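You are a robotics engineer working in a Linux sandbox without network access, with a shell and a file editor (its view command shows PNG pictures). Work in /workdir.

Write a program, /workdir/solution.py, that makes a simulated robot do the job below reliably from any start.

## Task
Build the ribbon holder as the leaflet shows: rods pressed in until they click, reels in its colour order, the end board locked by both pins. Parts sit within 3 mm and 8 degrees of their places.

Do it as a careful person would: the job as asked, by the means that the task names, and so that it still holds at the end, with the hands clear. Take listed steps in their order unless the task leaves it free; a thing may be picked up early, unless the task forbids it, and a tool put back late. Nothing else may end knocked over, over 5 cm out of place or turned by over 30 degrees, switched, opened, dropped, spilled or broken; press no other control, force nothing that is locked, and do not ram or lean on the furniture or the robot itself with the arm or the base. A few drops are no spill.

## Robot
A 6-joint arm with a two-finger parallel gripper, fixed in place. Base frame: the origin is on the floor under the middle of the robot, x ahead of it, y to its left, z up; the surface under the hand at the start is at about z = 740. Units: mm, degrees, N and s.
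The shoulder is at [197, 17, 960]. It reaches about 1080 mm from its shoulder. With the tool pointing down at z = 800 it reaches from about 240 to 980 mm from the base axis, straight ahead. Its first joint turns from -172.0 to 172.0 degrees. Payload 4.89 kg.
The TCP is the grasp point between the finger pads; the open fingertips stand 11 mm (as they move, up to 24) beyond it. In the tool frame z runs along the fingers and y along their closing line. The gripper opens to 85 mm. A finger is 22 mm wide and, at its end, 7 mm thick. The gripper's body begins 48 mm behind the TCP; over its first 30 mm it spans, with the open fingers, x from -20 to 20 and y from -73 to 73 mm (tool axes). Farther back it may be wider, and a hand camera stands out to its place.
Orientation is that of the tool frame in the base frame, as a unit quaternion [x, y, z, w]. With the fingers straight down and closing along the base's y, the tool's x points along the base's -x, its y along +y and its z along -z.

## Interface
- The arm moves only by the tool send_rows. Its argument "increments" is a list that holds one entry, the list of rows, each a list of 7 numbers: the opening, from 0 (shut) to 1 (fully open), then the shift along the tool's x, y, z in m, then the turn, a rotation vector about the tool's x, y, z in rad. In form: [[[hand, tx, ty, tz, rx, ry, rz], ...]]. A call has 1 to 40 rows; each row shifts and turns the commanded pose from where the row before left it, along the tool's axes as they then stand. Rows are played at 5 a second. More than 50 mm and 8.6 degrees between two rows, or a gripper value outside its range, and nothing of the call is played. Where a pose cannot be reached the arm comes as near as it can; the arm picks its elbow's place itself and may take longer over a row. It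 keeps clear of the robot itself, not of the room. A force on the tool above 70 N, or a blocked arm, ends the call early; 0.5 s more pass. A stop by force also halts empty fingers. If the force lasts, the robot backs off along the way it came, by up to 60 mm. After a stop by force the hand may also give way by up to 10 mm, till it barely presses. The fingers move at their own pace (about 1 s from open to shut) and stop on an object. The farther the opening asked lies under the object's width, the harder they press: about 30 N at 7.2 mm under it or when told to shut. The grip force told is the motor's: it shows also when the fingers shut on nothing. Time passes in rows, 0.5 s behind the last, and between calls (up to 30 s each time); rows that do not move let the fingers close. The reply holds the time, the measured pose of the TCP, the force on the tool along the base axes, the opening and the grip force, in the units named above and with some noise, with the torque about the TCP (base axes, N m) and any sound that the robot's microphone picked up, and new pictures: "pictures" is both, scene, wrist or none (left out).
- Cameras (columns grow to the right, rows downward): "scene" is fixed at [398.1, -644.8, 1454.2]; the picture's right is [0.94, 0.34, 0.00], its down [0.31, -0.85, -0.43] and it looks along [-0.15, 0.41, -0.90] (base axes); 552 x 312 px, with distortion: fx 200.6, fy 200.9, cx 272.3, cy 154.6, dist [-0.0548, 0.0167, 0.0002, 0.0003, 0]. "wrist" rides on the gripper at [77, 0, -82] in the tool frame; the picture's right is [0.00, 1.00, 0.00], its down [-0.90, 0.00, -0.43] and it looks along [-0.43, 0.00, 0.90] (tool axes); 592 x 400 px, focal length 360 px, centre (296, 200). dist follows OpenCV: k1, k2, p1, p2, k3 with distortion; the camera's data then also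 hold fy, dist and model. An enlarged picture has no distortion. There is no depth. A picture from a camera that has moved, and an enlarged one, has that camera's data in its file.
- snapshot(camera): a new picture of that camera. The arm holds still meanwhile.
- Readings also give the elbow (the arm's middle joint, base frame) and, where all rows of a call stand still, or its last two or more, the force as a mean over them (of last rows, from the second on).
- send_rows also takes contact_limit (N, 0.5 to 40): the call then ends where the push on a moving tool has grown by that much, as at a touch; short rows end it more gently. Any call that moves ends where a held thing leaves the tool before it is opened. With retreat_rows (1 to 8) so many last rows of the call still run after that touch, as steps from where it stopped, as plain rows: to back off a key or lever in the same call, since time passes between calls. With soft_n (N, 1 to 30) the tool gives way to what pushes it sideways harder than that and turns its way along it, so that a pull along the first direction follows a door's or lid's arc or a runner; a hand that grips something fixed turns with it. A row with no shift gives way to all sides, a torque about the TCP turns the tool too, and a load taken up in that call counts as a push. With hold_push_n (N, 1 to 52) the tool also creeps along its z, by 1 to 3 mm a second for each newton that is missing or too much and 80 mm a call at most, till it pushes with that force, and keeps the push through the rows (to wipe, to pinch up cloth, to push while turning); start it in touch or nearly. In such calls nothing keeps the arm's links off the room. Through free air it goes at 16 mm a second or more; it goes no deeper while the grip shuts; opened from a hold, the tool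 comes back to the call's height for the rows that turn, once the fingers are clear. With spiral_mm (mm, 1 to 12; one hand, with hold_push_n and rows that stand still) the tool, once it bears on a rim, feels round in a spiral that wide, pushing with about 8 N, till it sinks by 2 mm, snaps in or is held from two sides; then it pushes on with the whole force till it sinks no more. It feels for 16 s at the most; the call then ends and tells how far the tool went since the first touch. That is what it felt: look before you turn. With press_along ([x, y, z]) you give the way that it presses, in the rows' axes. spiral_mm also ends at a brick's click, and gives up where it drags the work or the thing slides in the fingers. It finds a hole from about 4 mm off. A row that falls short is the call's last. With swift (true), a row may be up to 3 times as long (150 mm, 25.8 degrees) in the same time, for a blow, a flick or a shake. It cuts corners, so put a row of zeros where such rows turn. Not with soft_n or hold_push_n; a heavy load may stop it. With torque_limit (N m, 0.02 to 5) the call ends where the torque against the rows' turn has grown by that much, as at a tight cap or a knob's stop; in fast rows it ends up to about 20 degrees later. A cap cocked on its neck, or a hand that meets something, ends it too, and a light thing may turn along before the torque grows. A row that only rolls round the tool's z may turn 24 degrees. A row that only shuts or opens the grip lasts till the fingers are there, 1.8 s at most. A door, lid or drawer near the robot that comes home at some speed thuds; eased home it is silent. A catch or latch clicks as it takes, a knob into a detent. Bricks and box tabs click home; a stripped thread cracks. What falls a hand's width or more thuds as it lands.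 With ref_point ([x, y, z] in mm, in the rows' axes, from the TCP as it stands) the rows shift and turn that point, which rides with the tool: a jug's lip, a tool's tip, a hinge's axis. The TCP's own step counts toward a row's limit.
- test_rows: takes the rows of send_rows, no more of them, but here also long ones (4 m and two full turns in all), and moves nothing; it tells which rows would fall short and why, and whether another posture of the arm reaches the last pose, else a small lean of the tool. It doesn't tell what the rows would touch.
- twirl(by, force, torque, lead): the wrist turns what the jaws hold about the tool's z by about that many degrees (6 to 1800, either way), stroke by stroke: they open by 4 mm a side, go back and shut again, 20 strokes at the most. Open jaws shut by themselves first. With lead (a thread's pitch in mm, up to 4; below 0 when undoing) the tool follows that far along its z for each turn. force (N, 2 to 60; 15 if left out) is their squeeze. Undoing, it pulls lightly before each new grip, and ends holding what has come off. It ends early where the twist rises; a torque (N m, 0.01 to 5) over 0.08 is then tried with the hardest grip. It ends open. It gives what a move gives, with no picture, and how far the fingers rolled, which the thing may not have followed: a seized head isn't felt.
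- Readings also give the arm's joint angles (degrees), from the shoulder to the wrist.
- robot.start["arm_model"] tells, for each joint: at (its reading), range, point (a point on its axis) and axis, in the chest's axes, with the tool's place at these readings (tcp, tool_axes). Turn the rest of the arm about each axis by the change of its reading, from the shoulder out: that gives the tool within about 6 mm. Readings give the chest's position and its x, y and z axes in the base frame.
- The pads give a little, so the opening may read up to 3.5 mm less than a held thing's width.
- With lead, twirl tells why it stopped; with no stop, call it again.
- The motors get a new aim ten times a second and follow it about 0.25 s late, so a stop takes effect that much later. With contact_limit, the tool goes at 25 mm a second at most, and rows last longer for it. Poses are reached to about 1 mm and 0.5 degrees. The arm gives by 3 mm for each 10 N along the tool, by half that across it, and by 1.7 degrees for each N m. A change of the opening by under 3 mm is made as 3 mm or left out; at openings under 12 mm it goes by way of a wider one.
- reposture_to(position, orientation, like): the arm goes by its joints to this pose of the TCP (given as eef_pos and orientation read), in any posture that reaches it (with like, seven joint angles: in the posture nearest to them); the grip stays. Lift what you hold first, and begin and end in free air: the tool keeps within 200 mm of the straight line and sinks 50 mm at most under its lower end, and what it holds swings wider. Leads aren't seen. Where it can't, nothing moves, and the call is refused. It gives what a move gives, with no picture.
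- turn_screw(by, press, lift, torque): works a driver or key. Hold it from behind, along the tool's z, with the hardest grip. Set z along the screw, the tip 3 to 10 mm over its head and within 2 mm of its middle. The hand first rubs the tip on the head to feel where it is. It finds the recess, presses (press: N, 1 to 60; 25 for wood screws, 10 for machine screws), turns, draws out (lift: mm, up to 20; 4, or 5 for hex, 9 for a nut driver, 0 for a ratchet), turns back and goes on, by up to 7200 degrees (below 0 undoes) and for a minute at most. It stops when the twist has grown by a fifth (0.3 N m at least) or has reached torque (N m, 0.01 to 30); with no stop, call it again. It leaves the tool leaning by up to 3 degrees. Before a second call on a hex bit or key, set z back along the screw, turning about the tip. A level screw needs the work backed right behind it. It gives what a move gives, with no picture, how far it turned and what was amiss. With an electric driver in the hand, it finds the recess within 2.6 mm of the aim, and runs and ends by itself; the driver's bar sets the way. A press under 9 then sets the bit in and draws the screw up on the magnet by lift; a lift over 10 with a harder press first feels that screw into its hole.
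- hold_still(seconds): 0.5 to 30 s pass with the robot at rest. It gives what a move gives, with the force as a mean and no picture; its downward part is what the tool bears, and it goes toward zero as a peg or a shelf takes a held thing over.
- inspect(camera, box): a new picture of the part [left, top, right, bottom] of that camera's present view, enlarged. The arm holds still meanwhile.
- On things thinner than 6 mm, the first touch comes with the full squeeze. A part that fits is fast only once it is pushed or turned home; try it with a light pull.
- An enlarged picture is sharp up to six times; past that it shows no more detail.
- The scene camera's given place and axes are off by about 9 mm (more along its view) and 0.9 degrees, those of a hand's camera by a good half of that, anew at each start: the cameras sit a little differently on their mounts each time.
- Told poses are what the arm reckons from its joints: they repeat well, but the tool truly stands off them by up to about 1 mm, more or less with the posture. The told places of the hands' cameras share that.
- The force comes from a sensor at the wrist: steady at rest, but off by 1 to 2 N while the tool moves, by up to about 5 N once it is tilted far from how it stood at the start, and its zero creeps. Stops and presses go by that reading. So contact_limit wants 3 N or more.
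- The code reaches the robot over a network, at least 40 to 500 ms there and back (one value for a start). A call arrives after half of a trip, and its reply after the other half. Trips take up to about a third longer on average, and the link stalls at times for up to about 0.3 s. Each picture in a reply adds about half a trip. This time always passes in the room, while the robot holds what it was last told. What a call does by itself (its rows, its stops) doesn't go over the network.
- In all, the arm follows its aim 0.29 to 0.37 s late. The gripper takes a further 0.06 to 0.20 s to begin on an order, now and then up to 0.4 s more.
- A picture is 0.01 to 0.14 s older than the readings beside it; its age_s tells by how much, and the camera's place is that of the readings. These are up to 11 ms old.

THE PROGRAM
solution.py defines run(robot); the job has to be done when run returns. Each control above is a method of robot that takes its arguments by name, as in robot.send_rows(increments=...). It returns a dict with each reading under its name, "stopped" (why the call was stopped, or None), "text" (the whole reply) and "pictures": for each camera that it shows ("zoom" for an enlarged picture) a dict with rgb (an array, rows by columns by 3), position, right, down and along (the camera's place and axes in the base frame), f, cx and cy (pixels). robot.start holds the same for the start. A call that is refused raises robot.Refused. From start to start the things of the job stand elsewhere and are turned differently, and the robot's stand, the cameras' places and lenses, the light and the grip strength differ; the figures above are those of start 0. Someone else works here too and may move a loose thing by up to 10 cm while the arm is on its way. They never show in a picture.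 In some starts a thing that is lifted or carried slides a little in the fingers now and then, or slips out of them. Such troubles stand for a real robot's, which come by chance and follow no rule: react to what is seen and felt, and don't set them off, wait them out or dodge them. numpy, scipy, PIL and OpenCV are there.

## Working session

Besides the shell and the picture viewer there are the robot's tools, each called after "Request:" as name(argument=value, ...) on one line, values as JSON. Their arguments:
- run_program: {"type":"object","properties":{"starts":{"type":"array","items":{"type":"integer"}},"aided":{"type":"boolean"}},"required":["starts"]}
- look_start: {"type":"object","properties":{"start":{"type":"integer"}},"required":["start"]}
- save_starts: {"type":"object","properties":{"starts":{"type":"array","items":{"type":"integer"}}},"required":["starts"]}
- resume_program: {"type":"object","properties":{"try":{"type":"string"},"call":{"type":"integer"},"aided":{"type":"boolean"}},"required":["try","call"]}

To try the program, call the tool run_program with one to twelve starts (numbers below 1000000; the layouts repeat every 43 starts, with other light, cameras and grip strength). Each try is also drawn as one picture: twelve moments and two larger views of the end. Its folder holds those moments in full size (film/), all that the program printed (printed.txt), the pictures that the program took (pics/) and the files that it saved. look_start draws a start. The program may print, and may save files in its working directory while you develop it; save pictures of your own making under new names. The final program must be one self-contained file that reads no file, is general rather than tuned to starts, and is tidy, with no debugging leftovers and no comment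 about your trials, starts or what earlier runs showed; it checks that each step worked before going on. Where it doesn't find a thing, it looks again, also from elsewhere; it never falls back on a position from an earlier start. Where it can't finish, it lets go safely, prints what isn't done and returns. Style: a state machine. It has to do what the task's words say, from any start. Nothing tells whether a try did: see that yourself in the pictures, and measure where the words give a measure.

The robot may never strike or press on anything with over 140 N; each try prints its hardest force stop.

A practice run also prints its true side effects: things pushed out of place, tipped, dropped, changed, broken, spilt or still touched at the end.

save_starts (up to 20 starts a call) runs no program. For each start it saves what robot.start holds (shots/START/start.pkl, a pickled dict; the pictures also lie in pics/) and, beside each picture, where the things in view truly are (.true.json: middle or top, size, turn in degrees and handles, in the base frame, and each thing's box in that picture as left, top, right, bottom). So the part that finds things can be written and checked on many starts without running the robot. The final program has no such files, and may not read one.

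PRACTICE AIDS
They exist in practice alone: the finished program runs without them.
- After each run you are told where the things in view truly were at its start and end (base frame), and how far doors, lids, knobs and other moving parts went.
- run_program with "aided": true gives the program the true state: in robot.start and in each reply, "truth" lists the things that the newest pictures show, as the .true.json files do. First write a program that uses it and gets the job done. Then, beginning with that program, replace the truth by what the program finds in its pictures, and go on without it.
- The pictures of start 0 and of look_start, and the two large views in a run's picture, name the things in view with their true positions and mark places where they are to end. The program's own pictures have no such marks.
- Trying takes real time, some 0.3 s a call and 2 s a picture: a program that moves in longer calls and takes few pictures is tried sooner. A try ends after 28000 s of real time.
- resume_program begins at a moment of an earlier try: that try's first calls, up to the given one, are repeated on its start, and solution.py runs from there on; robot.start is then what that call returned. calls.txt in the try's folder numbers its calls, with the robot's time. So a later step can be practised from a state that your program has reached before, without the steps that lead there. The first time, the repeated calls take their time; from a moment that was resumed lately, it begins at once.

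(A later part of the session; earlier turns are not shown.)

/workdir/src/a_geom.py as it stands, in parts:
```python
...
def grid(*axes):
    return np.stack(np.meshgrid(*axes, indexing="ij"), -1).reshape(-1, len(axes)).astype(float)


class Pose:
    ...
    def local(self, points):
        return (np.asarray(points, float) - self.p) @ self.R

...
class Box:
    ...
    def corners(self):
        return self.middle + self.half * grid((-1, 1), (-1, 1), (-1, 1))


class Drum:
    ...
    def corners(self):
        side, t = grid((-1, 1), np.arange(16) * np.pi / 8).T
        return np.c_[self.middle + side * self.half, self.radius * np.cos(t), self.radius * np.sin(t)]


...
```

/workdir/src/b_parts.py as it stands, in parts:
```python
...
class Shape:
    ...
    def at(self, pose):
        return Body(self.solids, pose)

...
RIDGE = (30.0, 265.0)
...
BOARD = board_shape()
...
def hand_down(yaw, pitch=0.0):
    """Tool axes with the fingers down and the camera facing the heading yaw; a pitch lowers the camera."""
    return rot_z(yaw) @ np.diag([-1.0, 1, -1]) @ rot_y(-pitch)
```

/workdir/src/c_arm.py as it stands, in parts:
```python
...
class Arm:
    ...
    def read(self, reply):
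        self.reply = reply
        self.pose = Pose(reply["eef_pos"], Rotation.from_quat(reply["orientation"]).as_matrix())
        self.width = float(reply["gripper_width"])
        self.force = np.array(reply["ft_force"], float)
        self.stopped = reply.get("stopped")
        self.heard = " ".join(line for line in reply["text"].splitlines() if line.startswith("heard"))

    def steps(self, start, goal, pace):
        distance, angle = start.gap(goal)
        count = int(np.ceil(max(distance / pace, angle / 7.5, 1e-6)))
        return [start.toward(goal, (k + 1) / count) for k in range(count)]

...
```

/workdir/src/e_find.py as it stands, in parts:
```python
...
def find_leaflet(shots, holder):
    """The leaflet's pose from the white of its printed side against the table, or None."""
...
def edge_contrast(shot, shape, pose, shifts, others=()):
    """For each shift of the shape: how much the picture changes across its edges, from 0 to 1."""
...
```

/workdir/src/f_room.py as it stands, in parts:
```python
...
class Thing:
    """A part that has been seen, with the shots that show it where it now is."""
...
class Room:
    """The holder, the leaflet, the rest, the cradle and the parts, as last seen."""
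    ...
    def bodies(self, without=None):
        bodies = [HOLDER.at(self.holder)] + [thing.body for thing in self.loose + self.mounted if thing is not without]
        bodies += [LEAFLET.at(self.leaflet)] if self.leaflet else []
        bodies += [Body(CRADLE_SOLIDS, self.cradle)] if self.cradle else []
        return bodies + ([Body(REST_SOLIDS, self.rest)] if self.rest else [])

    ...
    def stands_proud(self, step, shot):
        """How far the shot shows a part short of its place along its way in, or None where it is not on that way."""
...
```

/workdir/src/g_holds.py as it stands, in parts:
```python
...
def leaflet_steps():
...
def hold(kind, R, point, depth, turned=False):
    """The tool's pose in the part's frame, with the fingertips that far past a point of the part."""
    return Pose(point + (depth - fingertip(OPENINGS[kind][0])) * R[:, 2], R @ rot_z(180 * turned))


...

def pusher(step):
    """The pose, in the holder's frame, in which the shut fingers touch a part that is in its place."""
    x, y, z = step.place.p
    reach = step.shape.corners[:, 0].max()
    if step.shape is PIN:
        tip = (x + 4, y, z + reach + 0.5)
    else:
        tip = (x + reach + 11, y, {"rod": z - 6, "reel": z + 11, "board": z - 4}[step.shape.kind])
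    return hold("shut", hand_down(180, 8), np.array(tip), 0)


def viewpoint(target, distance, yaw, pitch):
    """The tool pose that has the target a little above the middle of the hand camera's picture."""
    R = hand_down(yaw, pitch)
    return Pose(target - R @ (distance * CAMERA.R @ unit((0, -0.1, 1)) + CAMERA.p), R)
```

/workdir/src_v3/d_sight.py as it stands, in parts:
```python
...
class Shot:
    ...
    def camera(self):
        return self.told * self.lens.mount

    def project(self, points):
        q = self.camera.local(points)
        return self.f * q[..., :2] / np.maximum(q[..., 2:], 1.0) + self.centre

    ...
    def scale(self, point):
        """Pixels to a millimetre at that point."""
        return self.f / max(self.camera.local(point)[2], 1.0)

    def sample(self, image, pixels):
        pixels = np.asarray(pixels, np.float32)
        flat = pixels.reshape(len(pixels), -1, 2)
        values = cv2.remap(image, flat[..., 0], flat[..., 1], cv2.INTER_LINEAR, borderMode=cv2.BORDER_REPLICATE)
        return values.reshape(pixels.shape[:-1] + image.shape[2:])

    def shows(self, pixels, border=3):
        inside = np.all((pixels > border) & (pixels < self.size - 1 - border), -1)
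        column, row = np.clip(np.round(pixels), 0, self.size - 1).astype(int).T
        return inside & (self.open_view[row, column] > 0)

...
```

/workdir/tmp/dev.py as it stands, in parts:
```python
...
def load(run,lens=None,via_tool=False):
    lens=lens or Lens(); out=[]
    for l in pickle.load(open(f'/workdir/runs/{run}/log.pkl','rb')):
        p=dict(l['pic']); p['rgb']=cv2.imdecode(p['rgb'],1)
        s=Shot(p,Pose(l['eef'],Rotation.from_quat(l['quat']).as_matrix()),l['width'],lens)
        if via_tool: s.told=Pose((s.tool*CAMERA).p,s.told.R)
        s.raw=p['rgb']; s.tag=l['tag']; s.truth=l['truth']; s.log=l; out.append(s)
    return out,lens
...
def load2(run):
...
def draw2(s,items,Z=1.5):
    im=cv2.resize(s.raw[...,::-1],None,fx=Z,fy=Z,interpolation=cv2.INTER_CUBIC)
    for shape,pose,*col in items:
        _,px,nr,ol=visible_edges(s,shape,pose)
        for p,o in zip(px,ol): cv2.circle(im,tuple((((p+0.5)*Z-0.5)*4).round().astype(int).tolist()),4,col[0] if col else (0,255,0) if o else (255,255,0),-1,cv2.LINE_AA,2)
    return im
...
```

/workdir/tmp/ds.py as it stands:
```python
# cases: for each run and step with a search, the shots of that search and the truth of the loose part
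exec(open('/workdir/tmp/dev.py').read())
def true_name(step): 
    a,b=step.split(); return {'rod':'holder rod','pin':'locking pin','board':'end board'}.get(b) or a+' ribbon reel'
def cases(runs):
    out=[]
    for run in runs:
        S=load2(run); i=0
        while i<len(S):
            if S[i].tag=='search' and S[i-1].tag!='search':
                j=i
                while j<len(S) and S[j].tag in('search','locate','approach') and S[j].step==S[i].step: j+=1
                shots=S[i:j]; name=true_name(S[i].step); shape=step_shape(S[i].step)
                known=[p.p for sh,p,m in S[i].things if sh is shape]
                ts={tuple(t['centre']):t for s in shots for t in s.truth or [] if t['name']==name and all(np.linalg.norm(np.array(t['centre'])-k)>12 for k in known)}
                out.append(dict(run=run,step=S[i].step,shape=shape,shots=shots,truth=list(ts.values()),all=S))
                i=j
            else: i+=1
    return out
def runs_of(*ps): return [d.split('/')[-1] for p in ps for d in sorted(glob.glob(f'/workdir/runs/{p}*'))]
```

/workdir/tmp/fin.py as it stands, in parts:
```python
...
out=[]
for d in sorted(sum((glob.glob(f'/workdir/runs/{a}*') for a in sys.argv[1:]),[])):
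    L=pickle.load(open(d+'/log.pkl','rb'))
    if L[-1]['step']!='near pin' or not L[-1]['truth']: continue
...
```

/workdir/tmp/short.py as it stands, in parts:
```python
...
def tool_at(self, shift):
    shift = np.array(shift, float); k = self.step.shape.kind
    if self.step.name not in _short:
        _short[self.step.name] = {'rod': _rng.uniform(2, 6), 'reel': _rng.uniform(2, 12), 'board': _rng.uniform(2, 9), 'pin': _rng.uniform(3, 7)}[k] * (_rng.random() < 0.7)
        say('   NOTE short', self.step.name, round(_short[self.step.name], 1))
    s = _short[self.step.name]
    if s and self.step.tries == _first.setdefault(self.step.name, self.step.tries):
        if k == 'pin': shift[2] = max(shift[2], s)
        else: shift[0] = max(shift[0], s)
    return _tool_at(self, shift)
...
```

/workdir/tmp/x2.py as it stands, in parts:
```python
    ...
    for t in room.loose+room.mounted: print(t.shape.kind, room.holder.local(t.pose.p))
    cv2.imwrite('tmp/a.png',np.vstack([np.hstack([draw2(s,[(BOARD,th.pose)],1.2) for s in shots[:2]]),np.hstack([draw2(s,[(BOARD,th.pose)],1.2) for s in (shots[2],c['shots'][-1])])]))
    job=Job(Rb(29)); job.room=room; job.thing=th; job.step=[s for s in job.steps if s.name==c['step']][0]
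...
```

Request:
run_program(starts=[126,127,128,129], aided=true)

```text
start 126: the program ran to its end; ended at 783 s after 373 calls; force stops 0; side effects: none; picture: runs/031_start126/film.png
truly, at the start (base frame, mm): locking pin middle [325.0, -476.0, 761.0], turned -163.0 degrees; locking pin middle [188.0, -425.0, 766.0], turned 178.0 degrees; end board middle [106.0, -364.0, 791.0], turned 178.0 degrees; red ribbon reel middle [771.0, -507.0, 776.0], turned 65.0 degrees; yellow ribbon reel middle [701.0, -392.0, 776.0], turned 65.0 degrees; green ribbon reel middle [828.0, -525.0, 776.0], turned 65.0 degrees; blue ribbon reel middle [769.0, -414.0, 776.0], turned 65.0 degrees; purple ribbon reel middle [655.0, -470.0, 776.0], turned 65.0 degrees; orange ribbon reel middle [838.0, -436.0, 776.0], turned 65.0 degrees; pink ribbon reel middle [715.0, -489.0, 776.0], turned 65.0 degrees; holder rod middle [206.0, -313.0, 771.0], turned -3.0 degrees; holder rod middle [205.0, -365.0, 771.0], turned -3.0 degrees; rod rest middle [178.0, -366.0, 755.0], turned 178.0 degrees
truly, at the end (base frame, mm): locking pin middle [422.0, -537.0, 764.0], turned -158.0 degrees; locking pin middle [422.0, -413.0, 764.0], turned -178.0 degrees; end board middle [439.0, -475.0, 790.0], turned -180.0 degrees; red ribbon reel middle [535.0, -437.0, 791.0], turned -90.0 degrees; yellow ribbon reel middle [510.0, -437.0, 791.0], turned -90.0 degrees; green ribbon reel middle [485.0, -437.0, 791.0], turned -57.0 degrees; blue ribbon reel middle [460.0, -437.0, 791.0], turned -90.0 degrees; purple ribbon reel middle [532.0, -513.0, 791.0], turned 90.0 degrees; orange ribbon reel middle [498.0, -513.0, 791.0], turned 82.0 degrees; pink ribbon reel middle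 [464.0, -513.0, 791.0], turned 82.0 degrees; holder rod middle [493.0, -437.0, 792.0], turned -60.0 degrees; holder rod middle [493.0, -513.0, 792.0], turned 81.0 degrees; rod rest middle [178.0, -366.0, 755.0], turned 178.0 degrees; ribbon holder leaflet middle [573.0, -752.0, 873.0], turned -174.0 degrees; reel cradle middle [756.0, -456.0, 748.0], turned 162.0 degrees
The ribbon holder is built.

start 127: the program ran to its end; ended at 608 s after 329 calls; force stops 0; side effects: none; picture: runs/031_start127/film.png
truly, at the start (base frame, mm): locking pin middle [347.0, -578.0, 761.0], turned 1.0 degrees; locking pin middle [193.0, -546.0, 761.0], turned -5.0 degrees; end board middle [109.0, -422.0, 791.0], turned 179.0 degrees; red ribbon reel middle [741.0, -579.0, 776.0], turned 86.0 degrees; yellow ribbon reel middle [634.0, -497.0, 776.0], turned 86.0 degrees; green ribbon reel middle [801.0, -576.0, 776.0], turned 86.0 degrees; blue ribbon reel middle [706.0, -493.0, 776.0], turned 86.0 degrees; purple ribbon reel middle [619.0, -586.0, 776.0], turned 86.0 degrees; orange ribbon reel middle [778.0, -489.0, 776.0], turned 86.0 degrees; pink ribbon reel middle [682.0, -583.0, 776.0], turned 86.0 degrees; holder rod middle [208.0, -370.0, 771.0], turned -3.0 degrees; holder rod middle [208.0, -422.0, 771.0], turned -3.0 degrees; rod rest middle [181.0, -423.0, 755.0], turned 179.0 degrees
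truly, at the end (base frame, mm): locking pin middle [422.0, -587.0, 764.0], turned 1.0 degrees; locking pin middle [422.0, -463.0, 764.0], turned 2.0 degrees; end board middle [437.0, -524.0, 790.0], turned -180.0 degrees; red ribbon reel middle [536.0, -487.0, 791.0], turned -89.0 degrees; yellow ribbon reel middle [509.0, -487.0, 791.0], turned 79.0 degrees; green ribbon reel middle [483.0, -487.0, 791.0], turned -90.0 degrees; blue ribbon reel middle [457.0, -487.0, 791.0], turned -89.0 degrees; purple ribbon reel middle [532.0, -563.0, 791.0], turned 73.0 degrees; orange ribbon reel middle [498.0, -563.0, 791.0], turned 90.0 degrees; pink ribbon reel middle [462.0, -563.0, 791.0], turned 89.0 degrees; holder rod middle [493.0, -487.0, 792.0], turned 82.0 degrees; holder rod middle [493.0, -563.0, 792.0], turned 59.0 degrees; rod rest middle [181.0, -423.0, 755.0], turned 179.0 degrees; reel cradle middle [709.0, -537.0, 748.0], turned -177.0 degrees; ribbon holder leaflet middle [352.0, -806.0, 873.0], turned -175.0 degrees
The ribbon holder is built.

start 128: the program ran to its end; ended at 656 s after 331 calls; force stops 0; side effects: none; picture: runs/031_start128/film.png
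truly, at the start (base frame, mm): locking pin middle [480.0, 311.0, 761.0], turned 113.0 degrees; locking pin middle [394.0, 334.0, 766.0], turned -100.0 degrees; end board middle [323.0, 261.0, 791.0], turned -100.0 degrees; red ribbon reel middle [362.0, 823.0, 776.0], turned -173.0 degrees; yellow ribbon reel middle [303.0, 702.0, 776.0], turned -173.0 degrees; green ribbon reel middle [347.0, 881.0, 776.0], turned -173.0 degrees; blue ribbon reel middle [285.0, 772.0, 776.0], turned -173.0 degrees; purple ribbon reel middle [393.0, 705.0, 776.0], turned -173.0 degrees; orange ribbon reel middle [266.0, 842.0, 776.0], turned -173.0 degrees; pink ribbon reel middle [377.0, 766.0, 776.0], turned -173.0 degrees; holder rod middle [286.0, 367.0, 771.0], turned 79.0 degrees; holder rod middle [338.0, 359.0, 771.0], turned 79.0 degrees; rod rest middle [335.0, 332.0, 755.0], turned -100.0 degrees; ribbon holder leaflet middle [700.0, 618.0, 873.0], turned -86.0 degrees
truly, at the end (base frame, mm): locking pin middle [363.0, 472.0, 765.0], turned 113.0 degrees; locking pin middle [487.0, 472.0, 765.0], turned -99.0 degrees; end board middle [424.0, 487.0, 790.0], turned -90.0 degrees; red ribbon reel middle [387.0, 586.0, 791.0], turned 1.0 degrees; yellow ribbon reel middle [387.0, 560.0, 791.0], turned 1.0 degrees; green ribbon reel middle [387.0, 533.0, 791.0], turned 0.0 degrees; blue ribbon reel middle [387.0, 508.0, 791.0], turned 1.0 degrees; purple ribbon reel middle [463.0, 582.0, 791.0], turned 7.0 degrees; orange ribbon reel middle [463.0, 547.0, 791.0], turned 6.0 degrees; pink ribbon reel middle [463.0, 513.0, 791.0], turned 180.0 degrees; holder rod middle [387.0, 543.0, 792.0], turned 1.0 degrees; holder rod middle [463.0, 543.0, 792.0], turned 6.0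 degrees; rod rest middle [335.0, 332.0, 755.0], turned -100.0 degrees; reel cradle middle [328.0, 784.0, 748.0], turned -75.0 degrees; ribbon holder leaflet middle [700.0, 618.0, 873.0], turned -86.0 degrees
The ribbon holder is built.

start 129: the program ran to its end; ended at 586 s after 379 calls; force stops 0; side effects: none; picture: runs/031_start129/film.png
truly, at the start (base frame, mm): locking pin middle [241.0, -489.0, 761.0], turned -150.0 degrees; locking pin middle [248.0, -654.0, 761.0], turned -146.0 degrees; end board middle [-2.0, -504.0, 791.0], turned 178.0 degrees; red ribbon reel middle [672.0, -581.0, 776.0], turned 63.0 degrees; yellow ribbon reel middle [605.0, -464.0, 776.0], turned 63.0 degrees; green ribbon reel middle [729.0, -601.0, 776.0], turned 63.0 degrees; blue ribbon reel middle [673.0, -488.0, 776.0], turned 63.0 degrees; purple ribbon reel middle [557.0, -541.0, 776.0], turned 63.0 degrees; orange ribbon reel middle [741.0, -512.0, 776.0], turned 63.0 degrees; pink ribbon reel middle [616.0, -562.0, 776.0], turned 63.0 degrees; holder rod middle [98.0, -453.0, 771.0], turned -4.0 degrees; holder rod middle [96.0, -505.0, 771.0], turned -4.0 degrees
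truly, at the end (base frame, mm): locking pin middle [322.0, -513.0, 764.0], turned -150.0 degrees; locking pin middle [322.0, -637.0, 764.0], turned -147.0 degrees; end board middle [338.0, -576.0, 790.0], turned -180.0 degrees; red ribbon reel middle [436.0, -537.0, 791.0], turned 76.0 degrees; yellow ribbon reel middle [411.0, -537.0, 791.0], turned -90.0 degrees; green ribbon reel middle [384.0, -537.0, 791.0], turned 74.0 degrees; blue ribbon reel middle [357.0, -537.0, 791.0], turned -89.0 degrees; purple ribbon reel middle [432.0, -613.0, 791.0], turned -4.0 degrees; orange ribbon reel middle [398.0, -613.0, 791.0], turned 89.0 degrees; pink ribbon reel middle [363.0, -613.0, 791.0], turned 89.0 degrees; holder rod middle [393.0, -537.0, 792.0], turned 79.0 degrees; holder rod middle [393.0, -613.0, 792.0], turned -62.0 degrees; rod rest middle [70.0, -506.0, 755.0], turned 178.0 degrees; ribbon holder leaflet middle [289.0, -874.0, 873.0], turned 179.0 degrees; reel cradle middle [658.0, -530.0, 748.0], turned 161.0 degrees
The ribbon holder is built.
```

```bash
cd /workdir && for n in 126 127 128 129; do echo == $n; grep -E "NOTE short|proud|\] press|\] search|\] sweep|\] put_down|lim (10|38) |EXC|thud" runs/031_start$n/trace.txt | sed -E 's/ +rows [0-9]+ lim (10|38) tcp (\[[^]]*\]) off [^F]*F (\[[^]]*\]) w [0-9.-]+ *(stopped)?.*(\[.*\])$/{\2 \3 \4 \5}/; s/ +proud ([-0-9.None]+) true-est (\[[^]]*\]) tilt.*/(\1 \2)/; s/^\[[0-9]+s c[0-9]+\] (\w+).*/\1/; s/ +/ /g' | tr '\n' ' ' | sed 's/ NOTE short/\n/g'; echo; done
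```

```text
== 126

 far rod 0.0 (0.2 [ 0.7 0.8 -0.1]) 
 near rod 2.7 (4.4 [ 4.3 0.8 -7.1]) press {[125.2 -37.7 69.6] [0.2 0.1 0.3] []} (4.3 [ 4.3 0.8 -7.1]) search (-0.1 [ 0.2 0.8 -0.1]) 
 purple reel 9.5 (11.0 [10.9 1. -1.3]) press {[48.6 38.2 86.3] [0.2 0.5 0.6] []} (-0.5 [-0.1 1. -1.3]) 
 orange reel 10.1 (12.2 [12.9 0.7 -1.1]) press {[83.3 37.7 86.6] [-0. 0. 0.3] []} (-0.7 [-0.1 0.8 -1.2]) 
 pink reel 0.0 (-0.6 [-0.1 0.6 -1. ]) 
 red reel 3.2 (1.5 [ 1.7 1.1 -1.3]) 
 yellow reel 7.5 (7.0 [ 7.4 0.8 -1.2]) press {[ 65.3 -38.3 87.7] [0.6 0.1 0.2] []} (-1.0 [-0.6 0.9 -1.2]) 
 green reel 7.5 (8.5 [ 8.9 0.7 -1.1]) press {[ 91.7 -38.1 86.3] [0.1 0.3 0.4] []} (-1.2 [-1.1 0.7 -1.1]) 
 blue reel 7.5 (7.7 [ 7.5 0.5 -1. ]) press {[118.9 -38.2 86.4] [0.1 0.1 0.5] []} (-0.6 [-0.5 0.6 -1. ]) 
 end board 3.7 {[115.2 -1. 92.8] [ 0.2 0.1 -0.1] []} (3.0 [ 3.6 -0.6 0.1]) press {[130.8 0.3 69.9] [1.7 0.2 0.7] []} (None [-1.4 0.4 0.1]) (None [-1.4 0.4 0.1]) search {[111.6 -0.1 95.8] [-0.2 -0.1 0.2] []} (-1.2 [-1.4 0.4 0.1]) 
 far pin 4.7 (-0.9 [ 0.5 0.3 -0.3]) 
 near pin 6.8 (-0.5 [-0.3 0.3 -0.3]) {[132.7 -61.8 200.1] [-0.4 -0.1 -0.2] []} 
== 127

 far rod 0.0 (0.3 [1.1 0.6 0.4]) 
 near rod 4.4 (5.0 [ 4.4 0.6 -6.8]) press {[124.5 -38.4 70.2] [ 0.3 0.4 -0.5] []} (4.8 [ 4.4 0.6 -6.8]) search (-0.4 [0.3 0.6 0.2]) 
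 purple reel 0.0 (-0.4 [ 0.3 1. -0.8]) 
 orange reel 0.0 (-1.6 [-0.7 0.7 -0.7]) 
 pink reel 0.0 (0.2 [ 0.3 0.3 -0.5]) 
 red reel 0.0 (-0.2 [-0.2 1.1 -1. ]) 
 yellow reel 3.2 (3.9 [ 4.5 0.8 -0.9]) press {[ 66. -38. 87.2] [ 0.7 -0.1 0.6] []} (-0.0 [ 0.5 0.8 -0.9]) 
 green reel 5.5 (6.3 [ 7. 0.5 -0.8]) press {[ 93. -38.4 87.1] [-0. -0. 0.1] []} (0.4 [ 1. 0.5 -0.8]) 
 blue reel 0.0 (-1.1 [-0.4 0.3 -0.7]) 
 end board 0.0  EXC Slipped stopped in row 12: the held thing left the tool; the commanded pose is now the measured one  search {[110.8 -0.8 91.4] [ 0.7 -0.4 -0.9] []} (0.1 [ 0.8 -0.9 0.5]) 
 far pin 0.0 (-1.1 [0.9 0. 0.3]) 
 near pin 6.0 (-0.3 [-0.3 0. -0.1]) {[132.4 -62.5 200.9] [-0.2 -0.4 -1.2] []} 
== 128

 far rod 4.6 (6.1 [ 5.6 -1.4 -7.8]) press {[125.7 37.9 70.2] [ 0.8 -0.1 -1.2] []} (6.2 [ 5.6 -1.4 -7.8]) search (0.4 [ 0.6 -0.4 0.2]) 
 near rod 0.0 (-0.3 [-0. -0.4 0.7]) 
 purple reel 0.0 (0.1 [-0.2 -0. -0.9]) 
 orange reel 6.7 (7.9 [ 7.8 -0.4 -0.8]) press {[83.2 38.7 86.1] [ 1. -0. -0.5] []} (-0.3 [-0.2 -0.3 -0.8]) 
 pink reel 11.7 (12.4 [12.8 -0.7 -0.7]) press {[118.5 39. 86.8] [ 1.1 -0.7 -0.9] []} (-0.1 [-0.2 -0.6 -0.7]) 
 red reel 2.2 (2.6 [ 2.5 -0. -0.5]) press {[ 39.1 -37.4 86.9] [ 1.2 0.6 -0.4] []} (-1.4 [-0.5 -0. -0.5]) 
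 yellow reel 0.0 (-0.9 [-0.8 -0.2 -0.4]) 
 green reel 0.0 (0.8 [ 1.7 -0.5 -0.3]) 
 blue reel 10.9 (10.3 [11.3 -0.7 -0.2]) press {[117.9 -37.6 86.7] [ 0.8 -0.1 -0.3] []} (-1.2 [-0.7 -0.7 -0.2]) 
 end board 3.1 {[114.2 -0.4 91.1] [1. 0.7 0.5] []} (2.9 [ 2.4 -1.8 0.6]) press {[131.1 0.3 70. ] [1.1 0.6 0.7] []} (1.7 [ 1.4 -0.8 0.6]) 
 far pin 0.0 (-2.5 [ 0.4 -1.1 0.7]) 
 near pin 5.0 (-0.4 [-0.6 -1.1 1.5]) {[132.9 -61.3 201. ] [ 1.1 0.4 -0.6] []} 
== 129

 far rod 5.2 (6.8 [ 6.4 -0.2 -10.8]) press {[124.9 38.4 70.3] [ 0.8 -0.6 -0.8] []} (6.7 [ 6.4 -0.2 -10.8]) search (0.2 [ 1.3 -0.2 0.2]) 
 near rod 5.5 (6.6 [ 6.1 -0.2 -13.1]) press {[125.7 -38.1 69.4] [ 0.7 -0.5 -0.6] []} (6.8 [ 6.1 -0.2 -13.1]) search (-0.0 [ 1. -0.2 -0.1]) 
 purple reel 3.5 (2.1 [ 3.5 -0.1 -1. ]) press {[48.4 37.8 86.2] [ 0.5 -0.9 -1.1] []} (-0.6 [ 0.5 -0. -1. ]) 
 orange reel 0.0 (-2.1 [-0.5 -0.2 -0.8]) 
 pink reel 5.8 (5.4 [ 6.5 -0.3 -0.6]) press {[117.6 37.6 86.7] [ 0.6 -0. -0.5] []} (-1.4 [-0.5 -0.3 -0.7]) 
 red reel 0.0 (-0.6 [ 0.5 -0. -1.3]) 
 yellow reel 0.0 (-1.4 [-0.8 -0.1 -1.2]) 
 green reel 7.4 (7.7 [ 8.7 -0.2 -1. ]) press {[ 91.6 -37.9 86.5] [ 0.7 -0.3 -1. ] []} (-1.7 [-0.3 -0.2 -1. ]) 
 blue reel 0.0 (-0.4 [ 0.3 -0.3 -0.9]) 
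 end board 0.0 {[111. 13. 89.3] [ 0.6 -2.8 -0.2] []} (-0.5 [0.3 0.6 0.3]) 
 far pin 3.1 (-0.6 [ 1. -0.3 0.1]) 
 near pin 0.0 (-0.3 [ 0.6 -0.3 -0.3]) {[133.1 -63.3 199.9] [ 0.4 -0.5 -1.7] []} 
```

```bash
cd /workdir && cat > tmp/p1.py <<'E'
exec(open('/workdir/tmp/ds.py').read())
from multiprocessing import Pool
def one(run):
    S=load2(run); out=[]; steps={s.name:s for s in leaflet_steps()}
    for i,s in enumerate(S):
        if s.tag!='check': continue
        room=Room(s.H)
        for sh,p,m in s.things: (room.mounted if m else room.loose).append(Thing(sh,p))
        st=steps[s.step]; got=[]
        g=globals(); b=g['borne_out']
        def bo(*a):
            r=b(*a); got.append((r,a[2])); return r
        g['borne_out']=bo; pr=room.stands_proud(st,s); g['borne_out']=b
        t=min([t for t in s.truth if t['name']==true_name(s.step)] or [dict(centre=np.zeros(3))],key=lambda t:np.linalg.norm(t['centre']-s.H.at(st.place.p)))
        off=s.H.local(t['centre'])-st.place.p
        out.append((run,i,s.step,got[-1][0][0],got[-1][0][1],pr,off,s.opening))
    return out
if __name__=='__main__':
    R=sum(Pool(4).map(one,runs_of(*sys.argv[1:])),[])
    for name in [s.name for s in leaflet_steps()]:
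        v=np.array([r[3]*r[4] for r in R if r[2]==name and np.linalg.norm(r[6][1:])<3.5 and abs(r[6][0])<15]); print(name,len(v),(np.percentile(v,[0,5,25,50])*100).round())
    for r in R:
        if r[3]*r[4]<0.56: print(r[:3],np.round(r[3:5],2).tolist(),r[5],r[6],r[7])
E
nproc; OMP_NUM_THREADS=1 python3 tmp/p1.py 021 022 029 031
```

```text
2
far rod 38 [95. 95. 97. 97.]
near rod 38 [98. 98. 99. 99.]
purple reel 38 [77. 80. 83. 85.]
orange reel 38 [76. 77. 79. 80.]
pink reel 38 [77. 80. 83. 85.]
red reel 37 [82. 83. 85. 86.]
yellow reel 38 [79. 80. 83. 84.]
green reel 39 [78. 78. 85. 86.]
blue reel 38 [74. 77. 79. 83.]
end board 39 [ 7. 64. 73. 76.]
far pin 35 [83. 84. 91. 94.]
near pin 35 [77. 79. 93. 95.]
('021_start15', 26, 'orange reel') [0.16, 1.0] None [172.7  -6.3 -35.1] 69.9
('021_start15', 27, 'orange reel') [0.18, 1.0] None [172.7  -6.3 -35.1] 70.5
('021_start9', 34, 'red reel') [0.0, 0.0] None [261.5  19.5 -40.5] 70.8
('021_start9', 35, 'red reel') [0.14, 1.0] None [261.5  19.5 -40.5] 70.8
('022_start18', 22, 'purple reel') [0.0, 0.0] None [318.9  87.9 -24.9] 70.4
('022_start18', 23, 'purple reel') [0.08, 1.0] None [318.9  87.9 -24.9] 70.4
('031_start126', 65, 'end board') [0.37, 1.0] None [-1.4  0.4  0.1] 0.0
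('031_start126', 66, 'end board') [0.07, 1.0] None [-1.4  0.4  0.1] 0.0
```

```bash
cd /workdir && cat > tmp/p2.py <<'E'
exec(open('/workdir/tmp/ds.py').read())
S=load2('031_start126'); steps={s.name:s for s in leaflet_steps()}; ims=[]
for i in (64,65,66):
    s=S[i]; room=Room(s.H)
    for sh,p,m in s.things: (room.mounted if m else room.loose).append(Thing(sh,p))
    st=steps[s.step]; got=[]
    g=globals(); b=g['borne_out']
    def bo(*a):
        r=b(*a); got.append((r,a[2])); return r
    g['borne_out']=bo; pr=room.stands_proud(st,s); g['borne_out']=b
    print(s.H.local(got[-1][1].p),got[-1][0])
    shifts=np.arange(-3,14,1.); print((100*edge_contrast(s,BOARD,s.H*st.place,np.outer(shifts,s.H.R[:,0]),room.bodies())).round())
    ims.append(draw2(s,[(BOARD,got[-1][1])],1))
cv2.imwrite('tmp/a.png',np.hstack(ims))
E
OMP_NUM_THREADS=1 python3 tmp/p2.py
```

```text
[114.4  -0.6  50.2] (0.7819674015045166, 1.0)
[15. 15. 15. 17. 23. 55. 63. 50. 24. 14. 12.  9.  9.  8.  8.  8.  9.]
[107.9  -0.   50.5] (0.367537260055542, 1.0)
[33. 28. 22. 19. 16. 16. 16. 14. 11. 14. 16. 16. 12.  9.  9.  8.  7.]
[125.7   0.2  50. ] (0.07110350579023361, 1.0)
[16. 10. 10. 11. 12. 14. 14. 14. 16. 16. 18. 16. 16. 15. 16. 14. 18.]
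```

View /workdir/tmp/a.png

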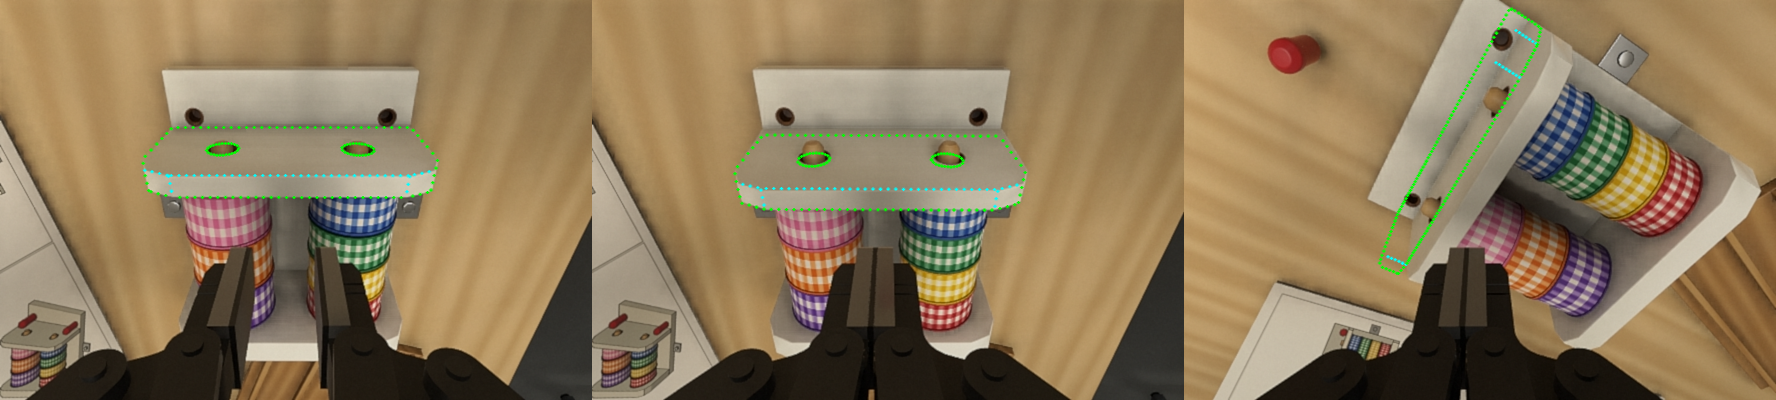

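```bash
cd /workdir && python3 - <<'E'
p='src/g_holds.py'; s=open(p).read()
old=s[s.index("def pusher(step):"):s.index("def viewpoint(")]
new='''def pusher(step):
    """The pose, in the holder's frame, in which the shut fingers touch a part that is in its place."""
    reach = step.shape.corners[:, 0].max()
    tip, pitch = {"rod": ((reach + 11, 0, -6), 8), "reel": ((reach + 11, 0, 11), 8),
                  "board": ((reach + 11, 0, -29), 14), "pin": ((4, 0, reach + 0.5), 8)}[step.shape.kind]
    return hold("shut", hand_down(180, pitch), step.place.p + tip, 0)


'''
s=s.replace(old,new); open(p,'w').write(s)
import json,pickle,glob,numpy as np
for d in sorted(sum((glob.glob(f'runs/{a}*') for a in ('019','021','022','029','031')),[])):
    n=int(d.split('start')[1])%43; T=[]
    for c in ('scene','wrist'): T+=json.load(open(f'shots/{n}/pics/000_{c}.true.json'))['things']
    try: L=pickle.load(open(d+'/log.pkl','rb'))
    except Exception: continue
    seen=set()
    for l in L[:12]:
        for t in l['truth'] or []:
            c=[np.linalg.norm(np.array(t['centre'])-u['centre']) for u in T if u['name']==t['name']]
            if c and min(c)>6 and t['name'] not in seen and (t['name'] not in('locking pin','holder rod') or len({tuple(u['centre']) for u in T if u['name']==t['name']})==2): seen.add(t['name']); print(d,l['tag'],t['name'],round(min(c)))
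    # fixtures at the end
    for l in L[12:]:
        for t in l['truth'] or []:
            if t['name'] in('rod rest','reel cradle','ribbon holder leaflet'):
                c=[np.linalg.norm(np.array(t['centre'])-u['centre']) for u in T if u['name']==t['name']]
                if c and min(c)>4 and t['name'] not in seen: seen.add(t['name']); print(d,l['tag'],l['step'],t['name'],round(min(c)))
E
```

```text
(no output)
```

```bash
cd /workdir && cat > tmp/l1.py <<'E'
exec(open('/workdir/tmp/ds.py').read())
ims=[]
for run in runs_of('029','031','022')[:24]:
    S=load2(run); H=S[10].H; lf=find_leaflet(S[:2]+S[7:10],H)
    if lf is None: print(run,'no leaflet'); continue
    x,z=grid(np.arange(-210,210,1.5),np.arange(130,0,-1.35)).T
    pts=lf.at(np.c_[x,-96+z*(RIDGE[0]+96)/RIDGE[1],z])
    s=max(S,key=lambda s:(s.shows(s.project(pts[::37])).mean()**3)*s.scale(pts[len(pts)//2])*(s.camera.local(pts[::37])[:,2].min()>50))
    im=s.sample(s.raw,s.project(pts).reshape(280,-1,2)).transpose(1,0,2)[...,::-1]
    ims.append(np.ascontiguousarray(im))
while len(ims)%4: ims.append(0*ims[0])
cv2.imwrite('tmp/a.png',cv2.resize(np.vstack([np.hstack(ims[i:i+4]) for i in range(0,len(ims),4)]),None,fx=1.6,fy=1.6,interpolation=cv2.INTER_CUBIC))
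E
OMP_NUM_THREADS=1 python3 tmp/l1.py; awk 'length>125{print FILENAME": "FNR": "length}' src/*.py
```

```text
src/b_parts.py: 68: 126
src/e_find.py: 39: 127
src/e_find.py: 52: 131
src/e_find.py: 127: 128
src/e_find.py: 168: 128
src/e_find.py: 181: 129
src/f_room.py: 53: 128
src/f_room.py: 176: 132
src/g_holds.py: 52: 138
src/g_holds.py: 55: 138
src/g_holds.py: 58: 135
src/g_holds.py: 60: 128
src/h_job.py: 83: 130
src/h_job.py: 267: 129
src/h_job.py: 268: 143
```

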